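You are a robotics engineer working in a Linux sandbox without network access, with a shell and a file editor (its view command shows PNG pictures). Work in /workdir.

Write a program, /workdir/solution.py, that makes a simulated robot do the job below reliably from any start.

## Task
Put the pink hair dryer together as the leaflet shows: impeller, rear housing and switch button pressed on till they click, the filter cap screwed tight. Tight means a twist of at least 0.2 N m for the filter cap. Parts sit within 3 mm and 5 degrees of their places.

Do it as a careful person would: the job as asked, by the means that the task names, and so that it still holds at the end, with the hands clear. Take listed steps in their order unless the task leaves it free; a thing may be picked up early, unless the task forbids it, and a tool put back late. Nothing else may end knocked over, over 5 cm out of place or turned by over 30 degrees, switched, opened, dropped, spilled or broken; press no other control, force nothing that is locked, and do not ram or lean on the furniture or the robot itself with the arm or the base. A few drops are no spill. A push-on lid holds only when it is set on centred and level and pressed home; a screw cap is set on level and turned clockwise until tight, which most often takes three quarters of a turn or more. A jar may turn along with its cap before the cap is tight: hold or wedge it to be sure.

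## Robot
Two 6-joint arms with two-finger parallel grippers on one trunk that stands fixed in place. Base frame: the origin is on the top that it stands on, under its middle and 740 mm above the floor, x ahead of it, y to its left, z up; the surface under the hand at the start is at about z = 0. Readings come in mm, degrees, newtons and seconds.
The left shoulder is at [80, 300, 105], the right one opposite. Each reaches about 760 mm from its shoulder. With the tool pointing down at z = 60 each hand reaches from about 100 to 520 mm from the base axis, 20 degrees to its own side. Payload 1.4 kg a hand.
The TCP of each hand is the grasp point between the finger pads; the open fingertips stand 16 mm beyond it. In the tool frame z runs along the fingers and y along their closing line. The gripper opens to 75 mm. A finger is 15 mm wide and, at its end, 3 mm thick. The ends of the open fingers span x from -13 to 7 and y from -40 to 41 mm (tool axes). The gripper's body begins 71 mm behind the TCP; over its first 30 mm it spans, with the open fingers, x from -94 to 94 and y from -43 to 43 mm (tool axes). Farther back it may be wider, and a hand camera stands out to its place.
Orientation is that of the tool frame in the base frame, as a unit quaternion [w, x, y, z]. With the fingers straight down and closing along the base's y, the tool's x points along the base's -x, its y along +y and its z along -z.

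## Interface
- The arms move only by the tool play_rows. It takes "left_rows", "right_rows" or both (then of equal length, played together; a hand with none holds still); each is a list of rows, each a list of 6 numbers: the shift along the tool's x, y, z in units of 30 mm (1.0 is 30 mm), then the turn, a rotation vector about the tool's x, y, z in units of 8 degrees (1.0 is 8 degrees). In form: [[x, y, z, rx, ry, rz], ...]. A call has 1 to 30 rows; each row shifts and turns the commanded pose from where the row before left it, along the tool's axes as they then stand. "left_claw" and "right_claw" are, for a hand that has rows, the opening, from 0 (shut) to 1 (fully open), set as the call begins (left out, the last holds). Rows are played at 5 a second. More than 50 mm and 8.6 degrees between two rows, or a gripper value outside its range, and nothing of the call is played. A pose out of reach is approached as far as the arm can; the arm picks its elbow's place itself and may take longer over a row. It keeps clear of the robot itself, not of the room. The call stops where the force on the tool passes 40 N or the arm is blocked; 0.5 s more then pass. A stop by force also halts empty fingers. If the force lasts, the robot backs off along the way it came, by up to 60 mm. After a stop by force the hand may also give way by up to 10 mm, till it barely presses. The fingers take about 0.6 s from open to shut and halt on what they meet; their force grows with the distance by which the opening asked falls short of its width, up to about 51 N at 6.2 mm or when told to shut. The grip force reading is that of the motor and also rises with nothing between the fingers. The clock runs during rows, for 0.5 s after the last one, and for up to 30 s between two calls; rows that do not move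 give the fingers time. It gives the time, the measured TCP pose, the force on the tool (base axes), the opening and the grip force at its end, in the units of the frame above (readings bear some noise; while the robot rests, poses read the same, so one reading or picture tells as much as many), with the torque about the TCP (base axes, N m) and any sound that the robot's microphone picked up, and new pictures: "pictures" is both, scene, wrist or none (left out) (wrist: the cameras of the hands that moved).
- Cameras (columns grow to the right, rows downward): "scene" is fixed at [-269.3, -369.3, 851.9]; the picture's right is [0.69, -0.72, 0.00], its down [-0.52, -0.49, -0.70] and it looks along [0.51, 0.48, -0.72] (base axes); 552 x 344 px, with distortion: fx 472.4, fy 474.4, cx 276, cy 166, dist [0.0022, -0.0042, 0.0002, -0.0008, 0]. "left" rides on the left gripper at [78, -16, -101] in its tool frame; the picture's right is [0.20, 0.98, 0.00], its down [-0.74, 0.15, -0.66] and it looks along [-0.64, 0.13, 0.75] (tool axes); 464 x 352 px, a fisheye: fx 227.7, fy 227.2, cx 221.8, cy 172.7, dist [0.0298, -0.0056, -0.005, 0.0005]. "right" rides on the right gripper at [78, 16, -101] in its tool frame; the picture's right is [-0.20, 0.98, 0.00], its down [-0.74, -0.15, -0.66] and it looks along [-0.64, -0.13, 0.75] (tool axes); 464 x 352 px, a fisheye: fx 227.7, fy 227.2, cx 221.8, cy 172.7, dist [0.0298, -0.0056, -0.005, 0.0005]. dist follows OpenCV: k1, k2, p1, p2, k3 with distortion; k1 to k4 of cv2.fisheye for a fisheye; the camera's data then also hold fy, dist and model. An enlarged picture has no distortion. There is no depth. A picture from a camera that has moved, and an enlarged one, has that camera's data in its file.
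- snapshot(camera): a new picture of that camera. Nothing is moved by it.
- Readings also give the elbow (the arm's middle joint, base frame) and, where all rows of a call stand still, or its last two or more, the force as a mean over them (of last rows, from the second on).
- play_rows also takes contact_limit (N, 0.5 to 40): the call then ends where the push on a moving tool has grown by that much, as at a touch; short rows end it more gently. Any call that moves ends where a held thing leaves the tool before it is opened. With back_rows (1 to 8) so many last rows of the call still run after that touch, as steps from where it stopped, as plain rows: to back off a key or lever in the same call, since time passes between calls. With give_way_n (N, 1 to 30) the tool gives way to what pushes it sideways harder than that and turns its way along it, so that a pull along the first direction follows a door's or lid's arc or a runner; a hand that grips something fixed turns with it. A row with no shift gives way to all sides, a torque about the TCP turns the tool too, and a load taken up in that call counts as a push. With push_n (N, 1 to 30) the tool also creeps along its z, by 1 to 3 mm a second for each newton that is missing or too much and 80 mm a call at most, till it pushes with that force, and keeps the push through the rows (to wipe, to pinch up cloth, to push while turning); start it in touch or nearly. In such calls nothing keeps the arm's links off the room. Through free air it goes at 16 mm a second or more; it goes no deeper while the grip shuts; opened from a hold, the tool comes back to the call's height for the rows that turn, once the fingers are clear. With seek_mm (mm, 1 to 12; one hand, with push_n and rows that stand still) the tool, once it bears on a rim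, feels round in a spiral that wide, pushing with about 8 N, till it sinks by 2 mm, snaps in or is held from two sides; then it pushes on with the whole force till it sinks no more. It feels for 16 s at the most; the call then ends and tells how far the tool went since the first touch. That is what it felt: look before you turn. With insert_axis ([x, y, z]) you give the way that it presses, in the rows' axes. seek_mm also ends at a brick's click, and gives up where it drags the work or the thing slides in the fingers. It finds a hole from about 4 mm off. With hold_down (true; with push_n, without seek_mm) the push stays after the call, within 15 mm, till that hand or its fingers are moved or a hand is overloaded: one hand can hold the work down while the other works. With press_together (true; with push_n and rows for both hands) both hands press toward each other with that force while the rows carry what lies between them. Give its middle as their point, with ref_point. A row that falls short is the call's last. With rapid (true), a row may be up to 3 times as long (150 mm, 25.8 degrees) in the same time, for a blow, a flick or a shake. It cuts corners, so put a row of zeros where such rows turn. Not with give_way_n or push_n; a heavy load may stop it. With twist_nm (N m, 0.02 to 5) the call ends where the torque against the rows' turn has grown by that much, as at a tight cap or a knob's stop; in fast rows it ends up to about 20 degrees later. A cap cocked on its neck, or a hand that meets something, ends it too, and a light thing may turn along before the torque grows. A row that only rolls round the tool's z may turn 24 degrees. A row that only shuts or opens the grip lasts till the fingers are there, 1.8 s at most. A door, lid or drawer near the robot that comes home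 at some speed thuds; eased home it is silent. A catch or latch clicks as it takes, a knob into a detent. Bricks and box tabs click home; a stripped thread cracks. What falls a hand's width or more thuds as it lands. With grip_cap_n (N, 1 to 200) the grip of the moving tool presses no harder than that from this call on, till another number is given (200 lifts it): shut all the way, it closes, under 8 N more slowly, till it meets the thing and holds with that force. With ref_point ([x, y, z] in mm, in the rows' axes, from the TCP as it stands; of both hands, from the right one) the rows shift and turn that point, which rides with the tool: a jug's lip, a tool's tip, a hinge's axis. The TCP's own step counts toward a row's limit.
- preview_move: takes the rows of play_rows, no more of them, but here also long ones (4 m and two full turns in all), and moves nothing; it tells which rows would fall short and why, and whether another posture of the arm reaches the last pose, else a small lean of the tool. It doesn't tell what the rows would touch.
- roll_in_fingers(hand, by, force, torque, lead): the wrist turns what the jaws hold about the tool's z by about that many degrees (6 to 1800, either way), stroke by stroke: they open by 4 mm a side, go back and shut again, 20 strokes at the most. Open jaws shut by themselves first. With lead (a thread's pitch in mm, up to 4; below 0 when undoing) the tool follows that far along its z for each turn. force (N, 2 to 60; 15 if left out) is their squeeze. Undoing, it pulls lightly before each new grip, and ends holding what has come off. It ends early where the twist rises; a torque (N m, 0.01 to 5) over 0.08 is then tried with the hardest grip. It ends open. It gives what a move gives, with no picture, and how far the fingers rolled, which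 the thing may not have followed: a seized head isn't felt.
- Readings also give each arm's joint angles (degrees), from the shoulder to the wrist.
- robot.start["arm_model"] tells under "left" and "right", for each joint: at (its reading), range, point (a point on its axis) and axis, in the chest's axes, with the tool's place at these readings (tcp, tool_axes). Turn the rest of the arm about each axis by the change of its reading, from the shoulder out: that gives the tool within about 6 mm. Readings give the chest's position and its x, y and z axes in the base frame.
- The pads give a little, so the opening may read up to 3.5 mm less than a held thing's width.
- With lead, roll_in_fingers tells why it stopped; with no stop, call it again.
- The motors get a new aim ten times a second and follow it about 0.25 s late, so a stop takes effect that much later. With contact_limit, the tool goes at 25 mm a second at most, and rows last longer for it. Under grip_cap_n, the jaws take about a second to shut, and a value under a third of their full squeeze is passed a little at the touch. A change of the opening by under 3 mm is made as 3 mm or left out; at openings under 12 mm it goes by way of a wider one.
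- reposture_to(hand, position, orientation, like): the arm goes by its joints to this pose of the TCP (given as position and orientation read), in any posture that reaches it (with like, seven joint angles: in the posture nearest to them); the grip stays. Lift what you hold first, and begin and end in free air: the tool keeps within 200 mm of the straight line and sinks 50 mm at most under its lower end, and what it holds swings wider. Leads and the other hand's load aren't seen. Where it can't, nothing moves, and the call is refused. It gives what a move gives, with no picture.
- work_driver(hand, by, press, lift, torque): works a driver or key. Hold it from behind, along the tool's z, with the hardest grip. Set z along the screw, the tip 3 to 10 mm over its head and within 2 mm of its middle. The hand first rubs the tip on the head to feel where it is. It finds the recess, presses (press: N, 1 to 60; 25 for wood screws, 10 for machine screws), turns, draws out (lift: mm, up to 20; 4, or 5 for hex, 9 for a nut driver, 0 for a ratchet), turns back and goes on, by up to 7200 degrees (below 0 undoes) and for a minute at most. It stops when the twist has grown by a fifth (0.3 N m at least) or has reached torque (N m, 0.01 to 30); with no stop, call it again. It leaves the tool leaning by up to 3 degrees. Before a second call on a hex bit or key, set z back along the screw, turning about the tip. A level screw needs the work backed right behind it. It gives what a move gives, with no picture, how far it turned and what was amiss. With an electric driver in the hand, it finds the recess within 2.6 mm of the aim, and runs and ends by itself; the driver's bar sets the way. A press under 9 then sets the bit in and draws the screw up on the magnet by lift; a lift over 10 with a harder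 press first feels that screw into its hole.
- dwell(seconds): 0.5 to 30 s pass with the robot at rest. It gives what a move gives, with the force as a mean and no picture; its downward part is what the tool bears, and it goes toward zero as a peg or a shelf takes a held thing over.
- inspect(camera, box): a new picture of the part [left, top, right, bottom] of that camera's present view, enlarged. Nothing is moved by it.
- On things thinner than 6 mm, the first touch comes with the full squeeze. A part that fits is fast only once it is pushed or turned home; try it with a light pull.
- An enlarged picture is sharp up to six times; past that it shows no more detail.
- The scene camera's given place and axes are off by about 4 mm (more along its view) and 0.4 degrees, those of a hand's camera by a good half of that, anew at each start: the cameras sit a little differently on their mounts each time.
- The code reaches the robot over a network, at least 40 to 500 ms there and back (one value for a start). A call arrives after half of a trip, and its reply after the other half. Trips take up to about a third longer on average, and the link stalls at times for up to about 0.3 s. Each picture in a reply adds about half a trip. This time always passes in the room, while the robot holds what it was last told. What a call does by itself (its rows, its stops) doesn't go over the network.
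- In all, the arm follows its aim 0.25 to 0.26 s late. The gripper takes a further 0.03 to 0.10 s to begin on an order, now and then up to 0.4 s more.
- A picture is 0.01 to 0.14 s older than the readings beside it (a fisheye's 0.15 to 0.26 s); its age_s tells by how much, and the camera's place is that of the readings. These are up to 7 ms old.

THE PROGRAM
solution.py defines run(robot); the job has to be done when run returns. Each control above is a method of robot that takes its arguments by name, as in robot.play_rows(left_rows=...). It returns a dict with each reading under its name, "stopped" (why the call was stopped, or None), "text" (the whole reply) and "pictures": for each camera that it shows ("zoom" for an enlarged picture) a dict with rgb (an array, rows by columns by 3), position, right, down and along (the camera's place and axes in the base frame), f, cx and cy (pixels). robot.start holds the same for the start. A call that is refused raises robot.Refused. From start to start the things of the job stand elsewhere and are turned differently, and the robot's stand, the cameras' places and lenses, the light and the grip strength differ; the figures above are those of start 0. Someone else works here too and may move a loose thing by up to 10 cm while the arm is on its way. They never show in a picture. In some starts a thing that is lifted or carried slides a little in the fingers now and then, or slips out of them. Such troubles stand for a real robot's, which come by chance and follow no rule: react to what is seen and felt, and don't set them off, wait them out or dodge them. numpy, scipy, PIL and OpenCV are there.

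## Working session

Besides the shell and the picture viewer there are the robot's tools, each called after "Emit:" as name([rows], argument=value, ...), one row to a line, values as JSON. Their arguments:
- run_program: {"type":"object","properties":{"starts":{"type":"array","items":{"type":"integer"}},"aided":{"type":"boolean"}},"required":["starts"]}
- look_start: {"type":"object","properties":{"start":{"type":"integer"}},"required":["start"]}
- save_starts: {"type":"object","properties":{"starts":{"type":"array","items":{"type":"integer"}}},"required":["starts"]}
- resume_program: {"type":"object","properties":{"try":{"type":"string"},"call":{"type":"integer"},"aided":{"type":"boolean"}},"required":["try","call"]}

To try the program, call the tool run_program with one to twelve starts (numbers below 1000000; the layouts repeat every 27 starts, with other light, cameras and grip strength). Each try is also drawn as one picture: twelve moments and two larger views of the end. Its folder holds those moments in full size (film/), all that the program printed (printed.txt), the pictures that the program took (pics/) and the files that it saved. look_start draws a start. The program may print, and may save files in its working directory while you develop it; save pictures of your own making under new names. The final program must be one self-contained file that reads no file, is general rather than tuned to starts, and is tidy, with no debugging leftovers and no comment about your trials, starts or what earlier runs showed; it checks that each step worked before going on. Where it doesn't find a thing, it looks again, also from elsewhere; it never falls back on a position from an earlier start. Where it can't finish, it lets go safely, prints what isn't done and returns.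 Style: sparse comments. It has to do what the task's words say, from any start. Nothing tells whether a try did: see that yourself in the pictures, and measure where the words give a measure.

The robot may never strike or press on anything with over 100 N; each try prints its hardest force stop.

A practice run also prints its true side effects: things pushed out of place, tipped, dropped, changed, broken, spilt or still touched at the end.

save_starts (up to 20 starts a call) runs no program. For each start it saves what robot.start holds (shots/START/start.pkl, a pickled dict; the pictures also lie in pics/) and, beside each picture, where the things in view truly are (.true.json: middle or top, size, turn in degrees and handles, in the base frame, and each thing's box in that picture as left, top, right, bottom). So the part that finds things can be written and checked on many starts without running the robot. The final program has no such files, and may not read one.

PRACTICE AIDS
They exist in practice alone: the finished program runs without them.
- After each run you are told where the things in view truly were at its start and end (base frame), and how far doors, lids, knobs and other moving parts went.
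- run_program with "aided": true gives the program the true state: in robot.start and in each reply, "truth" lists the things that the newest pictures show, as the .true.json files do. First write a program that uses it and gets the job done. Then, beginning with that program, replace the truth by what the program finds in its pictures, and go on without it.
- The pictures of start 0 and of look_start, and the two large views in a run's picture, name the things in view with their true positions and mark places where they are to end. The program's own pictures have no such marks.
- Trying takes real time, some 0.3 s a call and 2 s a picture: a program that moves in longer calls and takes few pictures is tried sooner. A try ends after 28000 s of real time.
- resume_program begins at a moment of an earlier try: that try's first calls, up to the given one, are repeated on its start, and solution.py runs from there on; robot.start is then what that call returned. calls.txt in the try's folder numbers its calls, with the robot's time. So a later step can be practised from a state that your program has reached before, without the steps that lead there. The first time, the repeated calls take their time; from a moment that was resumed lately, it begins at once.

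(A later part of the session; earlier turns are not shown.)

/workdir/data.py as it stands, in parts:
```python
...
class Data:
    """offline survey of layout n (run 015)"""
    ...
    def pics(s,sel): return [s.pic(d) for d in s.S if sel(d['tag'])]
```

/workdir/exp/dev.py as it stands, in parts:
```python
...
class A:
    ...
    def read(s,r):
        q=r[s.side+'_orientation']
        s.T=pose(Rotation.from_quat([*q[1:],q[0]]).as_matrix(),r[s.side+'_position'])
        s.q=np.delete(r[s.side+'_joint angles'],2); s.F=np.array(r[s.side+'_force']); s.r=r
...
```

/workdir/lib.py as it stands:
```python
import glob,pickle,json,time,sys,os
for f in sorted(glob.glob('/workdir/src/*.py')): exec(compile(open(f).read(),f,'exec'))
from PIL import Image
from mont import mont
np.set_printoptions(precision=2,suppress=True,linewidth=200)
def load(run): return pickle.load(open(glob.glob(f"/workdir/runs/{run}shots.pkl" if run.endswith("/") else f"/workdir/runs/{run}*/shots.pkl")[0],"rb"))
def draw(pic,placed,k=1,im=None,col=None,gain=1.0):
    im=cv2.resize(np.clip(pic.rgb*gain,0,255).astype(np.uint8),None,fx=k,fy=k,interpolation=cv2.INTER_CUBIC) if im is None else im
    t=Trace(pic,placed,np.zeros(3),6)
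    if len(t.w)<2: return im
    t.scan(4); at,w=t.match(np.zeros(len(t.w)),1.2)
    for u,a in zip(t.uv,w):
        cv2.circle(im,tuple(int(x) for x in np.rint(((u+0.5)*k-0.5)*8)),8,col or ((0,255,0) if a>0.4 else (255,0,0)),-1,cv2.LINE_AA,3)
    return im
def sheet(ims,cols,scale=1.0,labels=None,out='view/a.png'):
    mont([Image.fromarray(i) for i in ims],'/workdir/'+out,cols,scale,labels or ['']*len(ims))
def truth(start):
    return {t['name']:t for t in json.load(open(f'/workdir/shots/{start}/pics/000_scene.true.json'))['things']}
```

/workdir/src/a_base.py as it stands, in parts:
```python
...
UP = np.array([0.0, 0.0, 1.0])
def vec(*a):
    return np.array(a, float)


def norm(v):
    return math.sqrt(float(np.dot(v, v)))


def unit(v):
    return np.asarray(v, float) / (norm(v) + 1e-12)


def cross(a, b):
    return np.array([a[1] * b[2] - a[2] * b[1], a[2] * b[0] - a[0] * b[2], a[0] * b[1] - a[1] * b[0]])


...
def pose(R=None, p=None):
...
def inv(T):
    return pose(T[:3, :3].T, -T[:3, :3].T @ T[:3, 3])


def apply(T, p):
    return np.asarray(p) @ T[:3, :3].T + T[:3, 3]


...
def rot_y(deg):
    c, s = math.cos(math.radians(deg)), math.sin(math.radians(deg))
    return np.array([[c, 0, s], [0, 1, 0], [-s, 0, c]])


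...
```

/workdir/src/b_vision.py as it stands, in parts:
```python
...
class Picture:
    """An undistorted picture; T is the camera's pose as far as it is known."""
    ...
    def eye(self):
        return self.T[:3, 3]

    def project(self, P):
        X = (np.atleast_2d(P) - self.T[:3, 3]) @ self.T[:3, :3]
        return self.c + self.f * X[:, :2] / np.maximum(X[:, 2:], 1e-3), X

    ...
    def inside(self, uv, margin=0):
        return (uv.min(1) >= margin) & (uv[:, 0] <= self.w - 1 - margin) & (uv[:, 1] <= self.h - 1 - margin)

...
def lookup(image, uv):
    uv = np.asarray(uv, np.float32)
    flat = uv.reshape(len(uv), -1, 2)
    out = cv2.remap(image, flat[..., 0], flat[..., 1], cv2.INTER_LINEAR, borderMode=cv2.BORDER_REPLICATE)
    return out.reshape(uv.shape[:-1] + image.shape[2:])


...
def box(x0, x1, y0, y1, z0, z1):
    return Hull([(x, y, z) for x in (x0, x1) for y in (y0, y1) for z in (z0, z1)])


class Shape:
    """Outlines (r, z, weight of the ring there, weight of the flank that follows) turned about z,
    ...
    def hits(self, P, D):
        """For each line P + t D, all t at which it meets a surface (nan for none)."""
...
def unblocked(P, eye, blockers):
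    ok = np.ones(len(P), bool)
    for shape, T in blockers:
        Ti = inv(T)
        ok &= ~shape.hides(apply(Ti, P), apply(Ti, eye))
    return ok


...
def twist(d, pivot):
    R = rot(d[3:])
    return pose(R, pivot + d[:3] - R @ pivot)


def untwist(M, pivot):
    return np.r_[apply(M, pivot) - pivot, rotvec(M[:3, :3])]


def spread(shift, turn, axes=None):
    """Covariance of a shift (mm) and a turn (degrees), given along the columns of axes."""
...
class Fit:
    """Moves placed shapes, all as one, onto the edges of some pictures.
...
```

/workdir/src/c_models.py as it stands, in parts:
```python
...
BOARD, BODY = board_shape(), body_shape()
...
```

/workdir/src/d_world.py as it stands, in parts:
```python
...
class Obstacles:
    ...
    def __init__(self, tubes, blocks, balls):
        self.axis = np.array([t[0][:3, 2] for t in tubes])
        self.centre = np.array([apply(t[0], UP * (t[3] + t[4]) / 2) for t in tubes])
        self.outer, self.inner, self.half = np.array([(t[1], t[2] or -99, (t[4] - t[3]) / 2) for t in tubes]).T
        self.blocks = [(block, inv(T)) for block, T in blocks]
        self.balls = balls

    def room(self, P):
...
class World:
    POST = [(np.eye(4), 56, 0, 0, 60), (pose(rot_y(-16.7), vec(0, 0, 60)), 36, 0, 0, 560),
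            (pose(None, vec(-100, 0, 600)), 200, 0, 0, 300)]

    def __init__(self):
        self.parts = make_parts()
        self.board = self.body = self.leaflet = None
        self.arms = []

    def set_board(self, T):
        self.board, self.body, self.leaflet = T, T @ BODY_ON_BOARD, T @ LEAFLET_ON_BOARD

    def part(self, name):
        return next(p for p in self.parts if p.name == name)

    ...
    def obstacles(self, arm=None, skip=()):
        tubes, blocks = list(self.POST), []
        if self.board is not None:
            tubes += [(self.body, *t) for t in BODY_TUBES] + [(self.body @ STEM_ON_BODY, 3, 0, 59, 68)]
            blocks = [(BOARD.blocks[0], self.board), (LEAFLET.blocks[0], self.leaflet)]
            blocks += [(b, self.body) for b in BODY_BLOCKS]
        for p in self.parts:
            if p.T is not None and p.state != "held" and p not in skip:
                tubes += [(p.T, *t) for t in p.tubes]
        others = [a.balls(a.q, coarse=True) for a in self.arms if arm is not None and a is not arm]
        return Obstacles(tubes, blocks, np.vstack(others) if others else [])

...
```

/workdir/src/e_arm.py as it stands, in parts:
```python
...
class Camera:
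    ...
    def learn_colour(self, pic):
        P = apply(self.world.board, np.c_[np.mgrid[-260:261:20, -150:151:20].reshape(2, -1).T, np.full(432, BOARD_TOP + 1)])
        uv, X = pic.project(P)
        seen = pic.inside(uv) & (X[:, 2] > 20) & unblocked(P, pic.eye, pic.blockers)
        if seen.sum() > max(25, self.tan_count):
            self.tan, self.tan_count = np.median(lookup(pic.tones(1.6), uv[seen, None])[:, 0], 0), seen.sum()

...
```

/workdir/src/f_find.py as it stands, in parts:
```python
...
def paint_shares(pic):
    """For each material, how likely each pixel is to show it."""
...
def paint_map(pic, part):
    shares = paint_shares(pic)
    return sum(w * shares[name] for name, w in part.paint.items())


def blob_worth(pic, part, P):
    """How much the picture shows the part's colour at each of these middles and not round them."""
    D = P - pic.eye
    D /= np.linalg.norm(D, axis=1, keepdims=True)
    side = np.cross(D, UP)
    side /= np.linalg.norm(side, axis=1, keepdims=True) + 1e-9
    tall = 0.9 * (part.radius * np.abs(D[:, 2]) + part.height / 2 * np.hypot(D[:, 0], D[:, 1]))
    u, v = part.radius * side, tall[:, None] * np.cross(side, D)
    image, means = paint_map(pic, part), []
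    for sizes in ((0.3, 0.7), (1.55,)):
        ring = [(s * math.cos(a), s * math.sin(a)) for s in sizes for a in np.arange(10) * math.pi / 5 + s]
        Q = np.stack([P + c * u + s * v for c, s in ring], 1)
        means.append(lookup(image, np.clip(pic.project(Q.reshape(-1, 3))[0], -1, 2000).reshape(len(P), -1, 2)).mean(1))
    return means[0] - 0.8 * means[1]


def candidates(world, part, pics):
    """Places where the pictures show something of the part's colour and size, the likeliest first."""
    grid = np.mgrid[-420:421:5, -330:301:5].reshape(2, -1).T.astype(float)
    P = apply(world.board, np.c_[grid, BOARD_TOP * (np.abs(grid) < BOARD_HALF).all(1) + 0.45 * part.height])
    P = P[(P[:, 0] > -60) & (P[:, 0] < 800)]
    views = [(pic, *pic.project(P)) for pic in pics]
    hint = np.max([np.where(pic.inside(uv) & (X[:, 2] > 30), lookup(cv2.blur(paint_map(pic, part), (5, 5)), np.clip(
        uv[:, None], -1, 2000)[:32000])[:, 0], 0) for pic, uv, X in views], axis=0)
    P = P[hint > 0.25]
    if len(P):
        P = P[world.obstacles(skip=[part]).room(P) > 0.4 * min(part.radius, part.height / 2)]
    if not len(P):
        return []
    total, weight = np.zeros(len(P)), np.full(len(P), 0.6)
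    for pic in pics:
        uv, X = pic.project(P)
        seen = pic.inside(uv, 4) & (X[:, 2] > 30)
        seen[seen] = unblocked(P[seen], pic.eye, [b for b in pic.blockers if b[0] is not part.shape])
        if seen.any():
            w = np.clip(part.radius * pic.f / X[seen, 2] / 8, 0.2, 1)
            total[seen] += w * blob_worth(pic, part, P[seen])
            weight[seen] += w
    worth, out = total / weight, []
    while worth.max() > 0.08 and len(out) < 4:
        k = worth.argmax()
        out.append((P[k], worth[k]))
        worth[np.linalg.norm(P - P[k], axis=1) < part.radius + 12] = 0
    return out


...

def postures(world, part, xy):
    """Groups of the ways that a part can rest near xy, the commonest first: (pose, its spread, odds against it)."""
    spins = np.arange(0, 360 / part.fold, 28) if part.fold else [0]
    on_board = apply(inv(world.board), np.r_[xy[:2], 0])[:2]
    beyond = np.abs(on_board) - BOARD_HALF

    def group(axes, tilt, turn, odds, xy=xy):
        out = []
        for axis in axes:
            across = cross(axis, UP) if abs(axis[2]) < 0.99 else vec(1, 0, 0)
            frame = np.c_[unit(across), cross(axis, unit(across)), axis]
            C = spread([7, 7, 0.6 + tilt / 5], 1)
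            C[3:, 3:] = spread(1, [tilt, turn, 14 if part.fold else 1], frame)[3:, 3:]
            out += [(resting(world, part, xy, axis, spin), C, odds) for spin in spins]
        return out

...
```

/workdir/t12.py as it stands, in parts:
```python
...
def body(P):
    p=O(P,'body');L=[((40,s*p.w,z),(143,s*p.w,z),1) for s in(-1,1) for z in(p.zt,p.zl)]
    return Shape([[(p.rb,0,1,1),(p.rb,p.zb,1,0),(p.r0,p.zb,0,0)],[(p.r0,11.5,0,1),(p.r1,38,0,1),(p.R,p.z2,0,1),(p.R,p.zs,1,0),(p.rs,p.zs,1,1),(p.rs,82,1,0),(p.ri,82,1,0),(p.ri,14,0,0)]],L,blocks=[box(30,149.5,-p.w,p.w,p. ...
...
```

View /workdir/view/a.png

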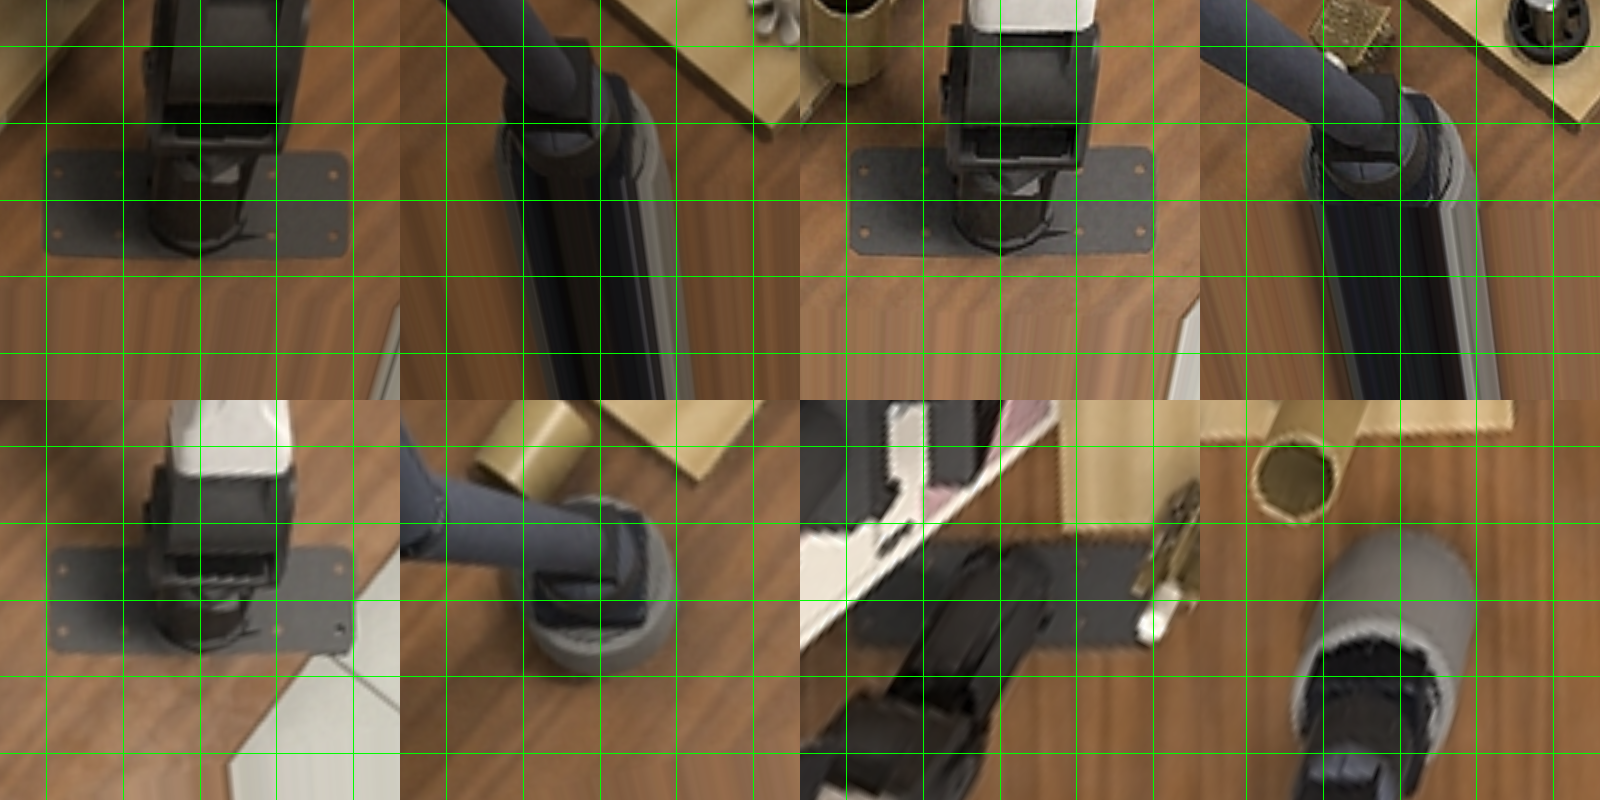

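```bash
cd /workdir && python - <<'E'
s=open('src/d_world.py').read()
s=s.replace('''    POST = [(np.eye(4), 56, 0, 0, 60), (pose(rot_y(-16.7), vec(0, 0, 60)), 36, 0, 0, 560),
            (pose(None, vec(-100, 0, 600)), 200, 0, 0, 300)]
''','''    STAND = [(np.eye(4), 52, 0, 0, 50), (np.eye(4), 45, 0, 50, 110), (pose(rot_y(-16.7), vec(0, 0, 60)), 34, 0, 0, 560),
             (pose(None, vec(-110, 0, 590)), 110, 0, 0, 110)] + [
        (pose(None, vec(60, y, 0)), 45, 0, 0, 130) for y in (-300, 300)]
    PLATES = [(box(22, 98, y - 103, y + 103, 0, 16), np.eye(4)) for y in (-300, 300)]
''').replace("tubes, blocks = list(self.POST), []","tubes, blocks = list(self.STAND), list(self.PLATES)").replace("            blocks = [(BOARD.blocks[0]","            blocks += [(BOARD.blocks[0]")
s=s.replace('''np.array([(t[1], t[2] or -99, (t[4] - t[3]) / 2) for t in tubes]).T''','''np.array([(t[1], t[2] or -99, (t[4] - t[3]) / 2) for t in tubes]).T''')
s=s.replace("tubes += [(p.T, *t) for t in p.tubes]","tubes += [(p.T, r, inner * (p.state == \"home\"), z0, z1) for r, inner, z0, z1 in p.tubes]")
open('src/d_world.py','w').write(s)

s=open('src/f_find.py').read()
s=s.replace('''    image, means = paint_map(pic, part), []
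    for sizes in ((0.3, 0.7), (1.55,)):
''','''    means = []
    for sizes, image in (((0.3, 0.7), paint_map(pic, part)), ((1.55,), paint_shares(pic)[part.colour])):
''')
s=s.replace('''        P = P[world.obstacles(skip=[part]).room(P) > 0.4 * min(part.radius, part.height / 2)]
''','''        P = P[(world.obstacles(skip=[part]).room(P) > 0.4 * min(part.radius, part.height / 2))
              & (np.linalg.norm((P - world.body[:3, 3])[:, :2], axis=1) > 40)]
''')
s=s.replace("C = spread([7, 7, 0.6 + tilt / 5], 1)","C = spread([doubt, doubt, 0.6 + tilt / 5], 1)").replace("def postures(world, part, xy):","def postures(world, part, xy, doubt):")
s+='''

def colour_match(pic, part, T):
    """The share of the part's outline that has its colour, less some for its colour outside it."""
    middle, reach = apply(T, UP * part.height / 2), 1.3 * math.hypot(part.radius, part.height / 2)
    d = unit(middle - pic.eye)
    u = unit(cross(d, UP))
    g = np.mgrid[-1:1:27j, -1:1:27j].reshape(2, -1).T
    P = middle + reach * g[np.hypot(*g.T) <= 1] @ np.array([u, cross(u, d)])
    D, uv = P - pic.eye, pic.project(P)[0]
    t = part.shape.hits(np.tile(apply(inv(T), pic.eye), (len(P), 1)), D @ T[:3, :3])
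    t = np.where(np.isfinite(t), t, 9).min(1)
    on = t < 9
    seen = pic.inside(uv) & unblocked(pic.eye + D * np.where(on, t, 1 - reach / norm(middle - pic.eye))[:, None],
                                      pic.eye, pic.blockers)
    if (on & seen).sum() < 10:
        return 0.0
    fill = lookup(paint_map(pic, part), uv[on & seen, None]).mean()
    spill = lookup(paint_shares(pic)[part.colour], uv[seen, None])[~on[seen]].sum() / (on & seen).sum()
    return float(fill - 0.25 * min(spill, 1.5))


def appraise(pic, part, T, prior, **options):
    """Fits a part to a picture: how well it then suits its edges and colours, and its pose."""
    saved, pic.blockers = pic.blockers, [b for b in pic.blockers if b[0] is not part.shape]
    fit = Fit([pic], [(part.shape, T)], apply(T, UP * part.height / 2), prior, **options)
    T = fit.M @ T
    colour = colour_match(pic, part, T)
    pic.blockers = saved
    pic.dbg = fit.score, colour, fit.seen
    return fit.score / part.clarity * min(1.0, max(0.0, colour / 0.6)) * min(1.0, fit.seen / 0.45), T


def settle(world, part, pics, xy, doubt):
    """The likeliest way in which the part rests near xy: (worth, pose); the first picture should be the best."""
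    best = (0.0, None)
    for group in postures(world, part, xy, doubt):
        tried = []
        for T, prior, odds in group:
            worth, T = appraise(pics[0], part, T, prior, spacing=10.0 if len(group) > 20 else 7.0)
            tried.append((worth - odds, T, prior * 0.15 + spread([2, 2, 1], 1), odds))
        for worth, T, prior, odds in sorted(tried, key=lambda t: -t[0])[:3]:
            worth = np.mean([worth] + [appraise(p, part, T, prior)[0] - odds for p in pics[1:]])
            best = max(best, (worth, T), key=lambda b: b[0])
        if best[0] > 0.8 and part.height > 2 * part.radius - 5 > 20:
            break
    return best
'''
open('src/f_find.py','w').write(s)
s=open('src/c_models.py').read()
s=s.replace('''[name]
''','''[name]
        self.colour = next(iter(self.paint)); self.clarity = 1.0
''')
open('src/c_models.py','w').write(s)
E
cat > t24.py <<'E'
from data import *
poses=pickle.load(open('poses.pkl','rb')); st={}
rivals={'mica liner':['heater core'],'heater core':['mica liner','dryer motor'],'dryer motor':['switch button','heater core'],'switch button':['dryer motor'],'filter cap':['dryer impeller'],'dryer impeller':['filter cap']}
rng=np.random.default_rng(0)
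for n in range(12):
    D=Data(n); w=D.w
    for p in D.pics(lambda t:t=='scene1' or t.startswith('wide')):
        if p.d.get('score',1): p.source.learn_colour(p)
    for p in w.parts: p.T=poses[n,p.name]
    for p in w.parts:
        for pic in D.pics(lambda t:t.endswith(p.name)):
            if pic.d.get('view',1)<0.7 or (n==2 and 'right' in pic.tag): continue
            worth,T=appraise(pic,p,p.T,spread([3,3,0.8],[1,1,4])); st.setdefault(p.name,[]).append((*pic.dbg,n,pic.tag))
            if n%2: continue
            for r in rivals.get(p.name,[]):
                o=w.part(r); pic.blockers=[b for b in pic.blockers if b[0] is not p.shape]
                worth,T=settle(w,o,[pic],p.middle,8)
                if T is not None: appraise(pic,o,T,spread(0.1,0.1)); st.setdefault(r+' on '+p.name,[]).append((*pic.dbg,n,pic.tag))
for k,v in st.items():
    a=np.array([x[:3] for x in v]); print(k,len(a),'edge',np.percentile(a[:,0],[0,10,50,90,100]),'col',np.percentile(a[:,1],[0,10,50,90,100]))
    if ' on ' not in k: print('     ',[(np.round(x[:3],2).tolist(),x[3],x[4][:10]) for x in sorted(v,key=lambda x:x[0]*x[1])[:3]])
E
time python t24.py
```

```text
mica liner 25 edge [0.15 0.55 0.7  0.77 0.79] col [0.19 0.41 0.87 0.91 0.93]
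      [([0.15, 0.7, 0.88], 5, 'part right'), ([0.52, 0.25, 0.82], 11, 'part left '), ([0.71, 0.19, 0.76], 11, 'near left ')]
heater core on mica liner 11 edge [0.2  0.21 0.24 0.31 0.33] col [0.53 0.56 0.59 0.65 0.67]
heater core 20 edge [0.   0.51 0.68 0.77 0.78] col [0.   0.45 0.65 0.75 0.76]
      [([0.0, 0.0, 0.0], 9, 'part scene'), ([0.14, 0.43, 0.94], 11, 'part right'), ([0.56, 0.46, 0.9], 0, 'near left ')]
mica liner on heater core 11 edge [0.21 0.23 0.32 0.38 0.42] col [0.22 0.22 0.33 0.38 0.43]
dryer motor on heater core 11 edge [0.2  0.21 0.25 0.31 0.32] col [0.08 0.11 0.18 0.28 0.29]
dryer motor 21 edge [0.14 0.54 0.72 0.76 0.83] col [0.25 0.57 0.69 0.74 0.76]
      [([0.14, 0.25, 0.94], 11, 'part right'), ([0.22, 0.37, 0.89], 5, 'part right'), ([0.54, 0.69, 0.94], 4, 'part left ')]
switch button on dryer motor 13 edge [0.28 0.31 0.34 0.43 0.47] col [0.47 0.6  0.68 0.74 0.78]
heater core on dryer motor 13 edge [0.16 0.21 0.26 0.32 0.38] col [0.26 0.27 0.34 0.37 0.44]
dryer impeller 26 edge [0.07 0.4  0.51 0.6  0.64] col [0.33 0.61 0.86 0.94 0.95]
      [([0.07, 0.33, 0.8], 5, 'part right'), ([0.29, 0.57, 0.79], 6, 'part scene'), ([0.57, 0.5, 0.81], 6, 'near left ')]
filter cap on dryer impeller 11 edge [0.18 0.18 0.28 0.45 0.5 ] col [0.24 0.29 0.5  0.67 0.78]
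rear housing 33 edge [0.23 0.58 0.69 0.77 0.8 ] col [0.77 0.94 0.96 0.98 0.99]
      [([0.23, 0.77, 0.78], 11, 'part right'), ([0.48, 0.95, 0.91], 4, 'part left '), ([0.5, 0.95, 0.78], 8, 'part left ')]
lint filter 32 edge [0.33 0.59 0.87 0.92 0.94] col [0.53 0.92 0.97 0.99 0.99]
      [([0.33, 0.53, 0.9], 5, 'part right'), ([0.54, 0.96, 0.92], 0, 'part left '), ([0.58, 0.92, 0.74], 10, 'part left ')]
filter cap 25 edge [0.69 0.72 0.8  0.86 0.88] col [0.72 0.76 0.87 0.96 0.98]
      [([0.72, 0.72, 0.5], 8, 'part scene'), ([0.69, 0.76, 0.71], 8, 'part left '), ([0.7, 0.86, 0.86], 3, 'part right')]
dryer impeller on filter cap 12 edge [0.37 0.4  0.45 0.5  0.51] col [0.49 0.53 0.57 0.62 0.63]
switch button 23 edge [0.56 0.62 0.71 0.77 0.85] col [0.72 0.77 0.89 0.95 0.96]
      [([0.7, 0.72, 0.8], 10, 'part left '), ([0.56, 0.95, 0.98], 2, 'part left '), ([0.72, 0.74, 0.93], 3, 'part left ')]
dryer motor on switch button 12 edge [0.04 0.05 0.08 0.11 0.13] col [0.09 0.11 0.15 0.2  0.3 ]
real	2m53.012s
user	5m29.746s
sys	0m0.355s
```

```bash
cd /workdir && cat > t25.py <<'E'
from data import *
def fingers(w,p):
    lines=[]
    for s in(-1,1):
        V=lambda x,y,z:(x,s*(w/2+y),z)
        lines+=[(V(p[0],p[1],p[2]),V(p[3],p[4],-12),1),(V(p[0],p[1],p[2]),V(p[5],p[6],p[7]),3),(V(p[5],p[6],p[7]),V(p[8],p[9],-10),1)]
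    return Shape(lines=lines)
p0=vec(7,3,16,7,8.5,-5,0,16,-30,0)
ims=[]
for n in(0,3,5,7):
    D=Data(n)
    for pic in D.pics(lambda t:t.startswith('fingers')):
        pic.blockers=[]; T=pic.T@inv(pic.source.mount); sh=fingers(75,p0)
        im=np.uint8(255*(pic.rgb/255.)**0.55)
        im=draw(pic,[(sh,T)],im=im,col=(255,0,0))
        f=Fit([pic],[(sh,T)],pic.eye,spread(2.5,0.3)); print(n,pic.tag,round(f.score,2),untwist(inv(T)@f.M@T,pic.source.mount[:3,3])*[1,1,1,57,57,57])
        ims.append(draw(pic,[(sh,f.M@T)],im=im,col=(0,255,0)))
sheet(ims,4,1)
E
python t25.py
```

```text
0 fingers left 0.47 [-0.33 -0.89 -4.29  0.16 -0.08 -0.07]
0 fingers right 0.49 [-1.72  1.48 -0.99 -0.02 -0.06 -0.02]
3 fingers left 0.49 [-0.96 -0.66 -4.21  0.09 -0.02 -0.12]
3 fingers right 0.42 [ 3.92  3.6  -0.57  0.06  0.07 -0.27]
5 fingers left 0.49 [-1.58 -1.43 -1.31  0.18 -0.1  -0.05]
5 fingers right 0.47 [-3.29 -0.64  3.09 -0.1  -0.05  0.09]
7 fingers left 0.46 [-4.19 -0.31 -3.36  0.16 -0.18 -0.08]
7 fingers right 0.5 [ 0.4  -1.18  0.57 -0.16  0.09  0.13]
```

View /workdir/view/a.png

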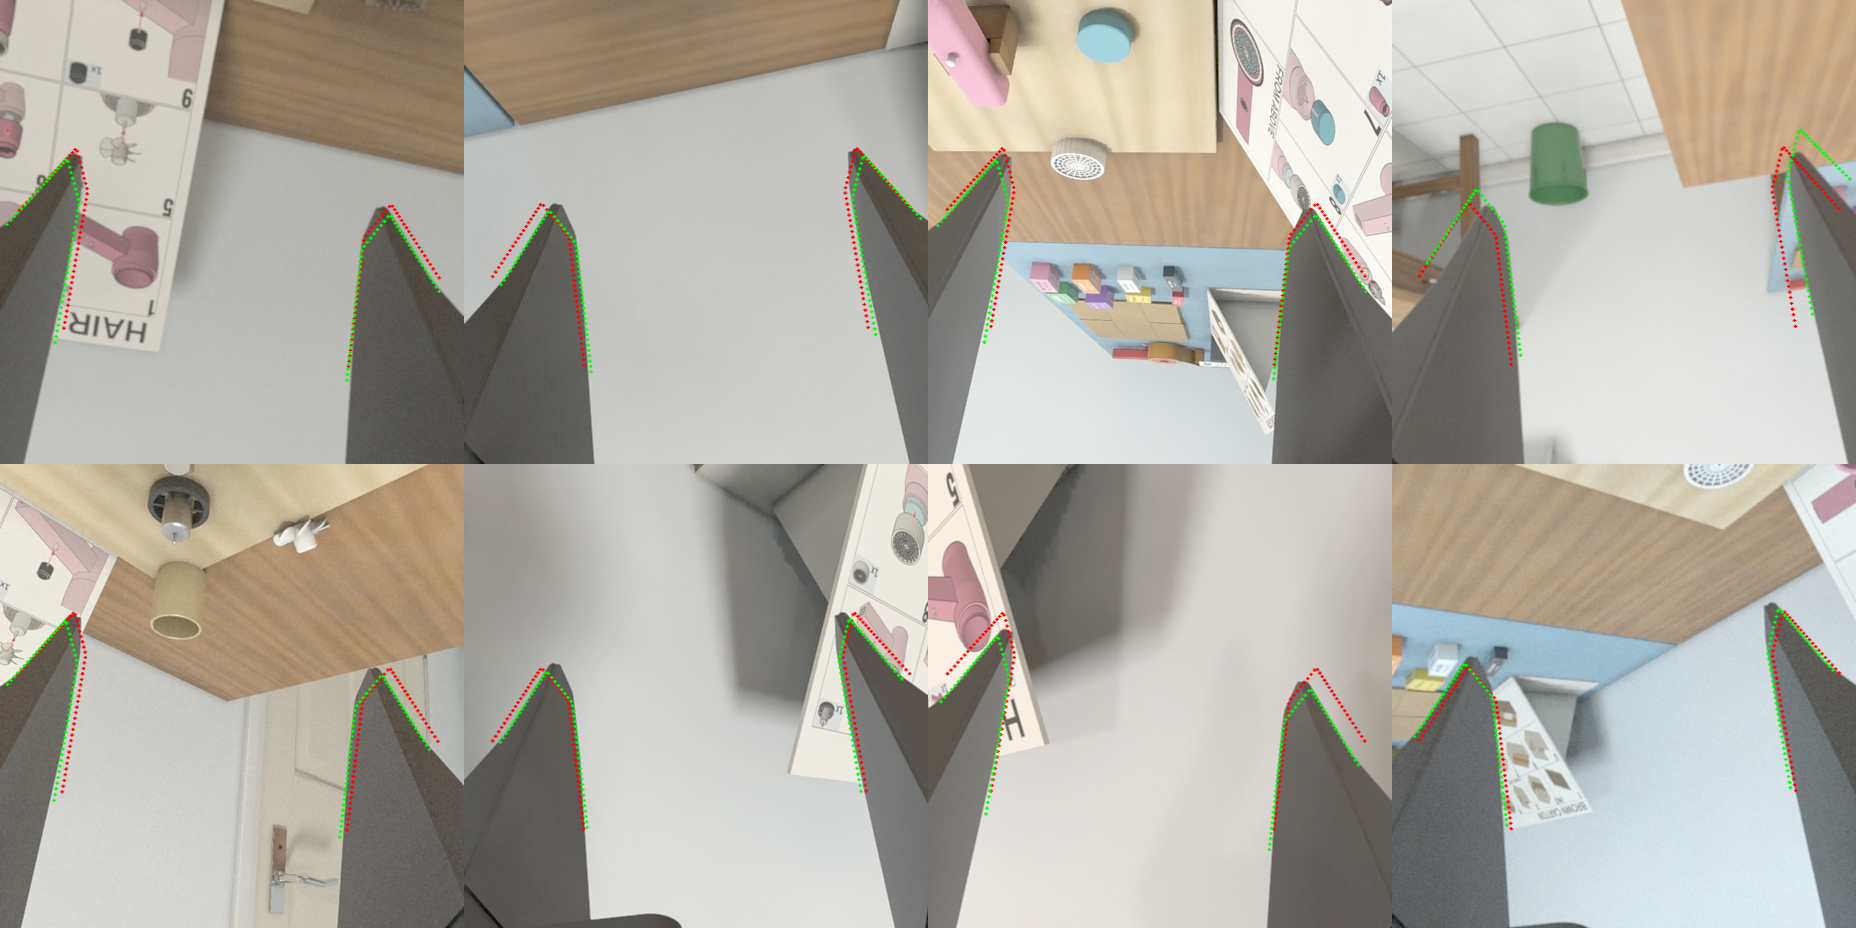

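```bash
cd /workdir && cat > t25.py <<'E'
from data import *
from scipy.optimize import least_squares
def verts(p): return np.array([(p[0],p[1],-11),(p[2],p[3],p[4]),(p[5],p[6],p[7]),(p[8],p[9],p[10]),(p[11],p[12],-10)])
def fingers(w,p):
    v=verts(p); lines=[]
    for s in(-1,1):
        u=np.c_[v[:,0],s*(w/2+v[:,1]),v[:,2]]
        lines+=[(a,b,k) for a,b,k in zip(u,u[1:],(1,3,3,1))]
    return Shape(lines=lines)
p0=vec(7,7.5, 7,1.5,16, 6.5,-1,16, -4,-1,16, -30,0); p=p0.copy()
pics=[]
for n in range(12):
    D=Data(n,False)
    for pic in [Picture(d) for d in D.S if d['tag'].startswith('fingers')]:
        a=D.cams['left' if len(pics)%2==0 else 'right']; pic.T=a.mount.copy(); pics.append(pic)
for it in range(6):
    fits=[Fit([pic],[(fingers(75,p),np.eye(4))],pic.eye,spread(2.2,0.25),spacing=4) for pic in pics]
    print(it,np.array([f.score for f in fits]).round(2),np.mean([untwist(f.M,f.pivot) for f in fits],0)[:3],np.std([untwist(f.M,f.pivot) for f in fits],0)[:3])
    obs=[]
    for f in fits:
        t=f.last[0]; ok=t.worth>0.25; obs.append((t.uv[ok]+t.n[ok]*t.found[ok,None],t.ids[ok]))
    d0=np.array([untwist(f.M,f.pivot) for f in fits])
    def res(x):
        p=x[:13]; d=x[13:].reshape(-1,6); sh=fingers(75,p); A=np.array([l[0] for l in sh.lines]); B=np.array([l[1] for l in sh.lines]); r=[(p-p0)/2,d[:,:3].ravel()/2.2,d[:,3:].ravel()/np.radians(.25),d[:,:3].mean(0)*30]
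        for pic,di,(uv,ids) in zip(pics,d,obs):
            M=twist(di,pic.eye); a=pic.project(apply(M,A))[0][ids]; b=pic.project(apply(M,B))[0][ids]; t=(b-a)/np.linalg.norm(b-a,axis=1,keepdims=True)
            r.append(((uv-a)[:,0]*t[:,1]-(uv-a)[:,1]*t[:,0])/1.0)
        return np.concatenate(r)
    x=least_squares(res,np.r_[p,d0.ravel()],loss='soft_l1',max_nfev=6,x_scale=np.r_[np.ones(13),np.tile([1,1,1,.003,.003,.003],24)]).x; p=x[:13]; print(verts(p).round(1).tolist())
ims=[]
for pic in pics[6:14]:
    sh=fingers(75,p); f=Fit([pic],[(sh,np.eye(4))],pic.eye,spread(2.2,0.25),spacing=4); print(round(f.score,2),untwist(f.M,pic.eye)*[1,1,1,57,57,57])
    ims.append(draw(pic,[(sh,f.M)],im=np.uint8(255*(pic.rgb/255.)**0.55))[100:400])
sheet(ims,4,1)
E
time python t25.py
```

```text
0 [0.71 0.77 0.75 0.74 0.73 0.67 0.77 0.72 0.76 0.77 0.78 0.77 0.73 0.74 0.73 0.73 0.72 0.73 0.77 0.72 0.72 0.72 0.74 0.71] [ 0.63  0.21 -3.75] [1.67 1.42 2.24]
[[5.2, 8.0, -11.0], [6.2, 2.2, 14.8], [5.1, -0.0, 15.4], [-5.5, -0.3, 14.5], [-28.7, 0.6, -10.0]]
1 [0.91 0.95 0.91 0.92 0.93 0.86 0.93 0.84 0.94 0.93 0.95 0.95 0.92 0.94 0.91 0.91 0.89 0.91 0.93 0.9  0.88 0.88 0.93 0.89] [ 0.21  0.18 -0.18] [1.77 1.36 2.29]
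[[6.3, 7.3, -11.0], [6.3, 2.4, 15.6], [5.3, 0.1, 16.0], [-5.4, -0.1, 14.9], [-27.7, 0.5, -10.0]]
2 [0.93 0.96 0.9  0.94 0.96 0.88 0.94 0.86 0.96 0.95 0.96 0.96 0.94 0.96 0.94 0.94 0.93 0.94 0.95 0.94 0.92 0.89 0.95 0.93] [-0.04  0.18 -0.01] [1.76 1.35 2.3 ]
[[6.3, 7.2, -11.0], [6.3, 2.4, 15.6], [5.3, 0.1, 16.0], [-5.3, -0.1, 14.9], [-27.7, 0.5, -10.0]]
3 [0.93 0.96 0.9  0.94 0.96 0.88 0.94 0.86 0.96 0.95 0.95 0.96 0.95 0.96 0.94 0.94 0.93 0.94 0.95 0.94 0.92 0.89 0.95 0.93] [-0.02  0.18 -0.01] [1.76 1.35 2.29]
[[6.3, 7.2, -11.0], [6.3, 2.4, 15.6], [5.3, 0.1, 16.0], [-5.3, -0.1, 14.9], [-27.7, 0.5, -10.0]]
4 [0.93 0.96 0.9  0.94 0.96 0.88 0.94 0.86 0.96 0.95 0.95 0.96 0.95 0.96 0.94 0.94 0.93 0.94 0.95 0.94 0.92 0.89 0.95 0.93] [-0.01  0.18 -0.01] [1.76 1.35 2.29]
[[6.3, 7.2, -11.0], [6.3, 2.4, 15.6], [5.3, 0.1, 16.0], [-5.3, -0.1, 14.9], [-27.7, 0.5, -10.0]]
5 [0.93 0.96 0.9  0.94 0.96 0.88 0.94 0.86 0.96 0.95 0.95 0.96 0.95 0.96 0.94 0.94 0.93 0.94 0.95 0.94 0.92 0.89 0.95 0.93] [-0.    0.18 -0.01] [1.76 1.34 2.29]
[[6.3, 7.2, -11.0], [6.3, 2.4, 15.6], [5.3, 0.1, 16.0], [-5.3, -0.1, 14.9], [-27.7, 0.5, -10.0]]
0.94 [ 0.17 -0.64 -1.73 -0.07  0.02  0.06]
0.86 [ 0.33  3.57 -2.48 -0.25 -0.01  0.07]
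0.96 [-0.17  1.89  0.31 -0.03  0.03 -0.09]
0.95 [-1.02 -0.92 -2.47  0.14 -0.04 -0.14]
0.96 [-0.63 -1.47  1.7   0.09 -0.06  0.04]
0.96 [-2.5  -0.55  6.39 -0.02  0.05  0.07]
0.95 [ 2.79 -0.59 -0.4  -0.04  0.07  0.14]
0.96 [ 1.45 -0.63 -1.71  0.04 -0.01  0.03]
real	0m20.307s
user	0m32.149s
sys	0m0.382s
```

View /workdir/view/a.png

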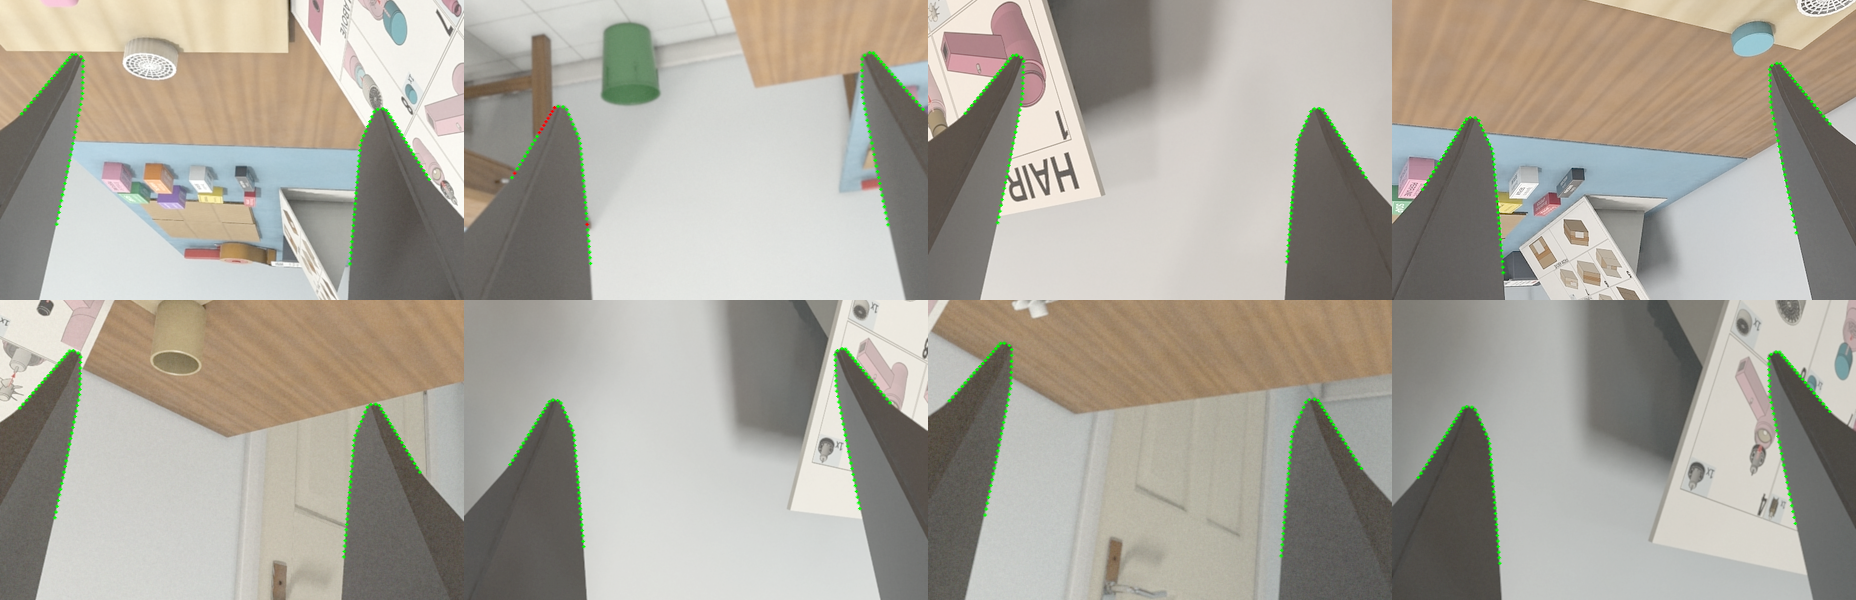

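```bash
cd /workdir
cat > t26.py <<'E'
from data import *
ims=[]
for n in range(12):
    D=Data(n); p=D.pics(lambda t:t=='scene1')[0]
    g=np.mgrid[500:-500:-3,-600:600:3]; P=apply(D.w.board,np.c_[g[1].ravel(),g[0].ravel(),np.zeros(g[0].size)])
    uv=p.project(P)[0]; im=lookup(p.rgb,np.clip(uv,-1,2000).reshape(*g[0].shape,2)).copy(); im[~p.inside(uv).reshape(g[0].shape)]=0
    for k in(300,400): cv2.line(im,(0,int((500-k)/3)),(399,int((500-k)/3)),(0,255,0))
    for k in(-400,400): cv2.line(im,(int((600+k)/3),0),(int((600+k)/3),399),(0,255,0))
    for b in((0,0),(60,300),(60,-300)):
        x,y,_=apply(inv(D.w.board),vec(*b,0)); cv2.circle(im,(int((600+x)/3),int((500-y)/3)),5,(255,0,0),-1)
    ims.append(im)
sheet(ims,4,1,[str(i) for i in range(12)])
E
python t26.py
```

```text
(no output)
```

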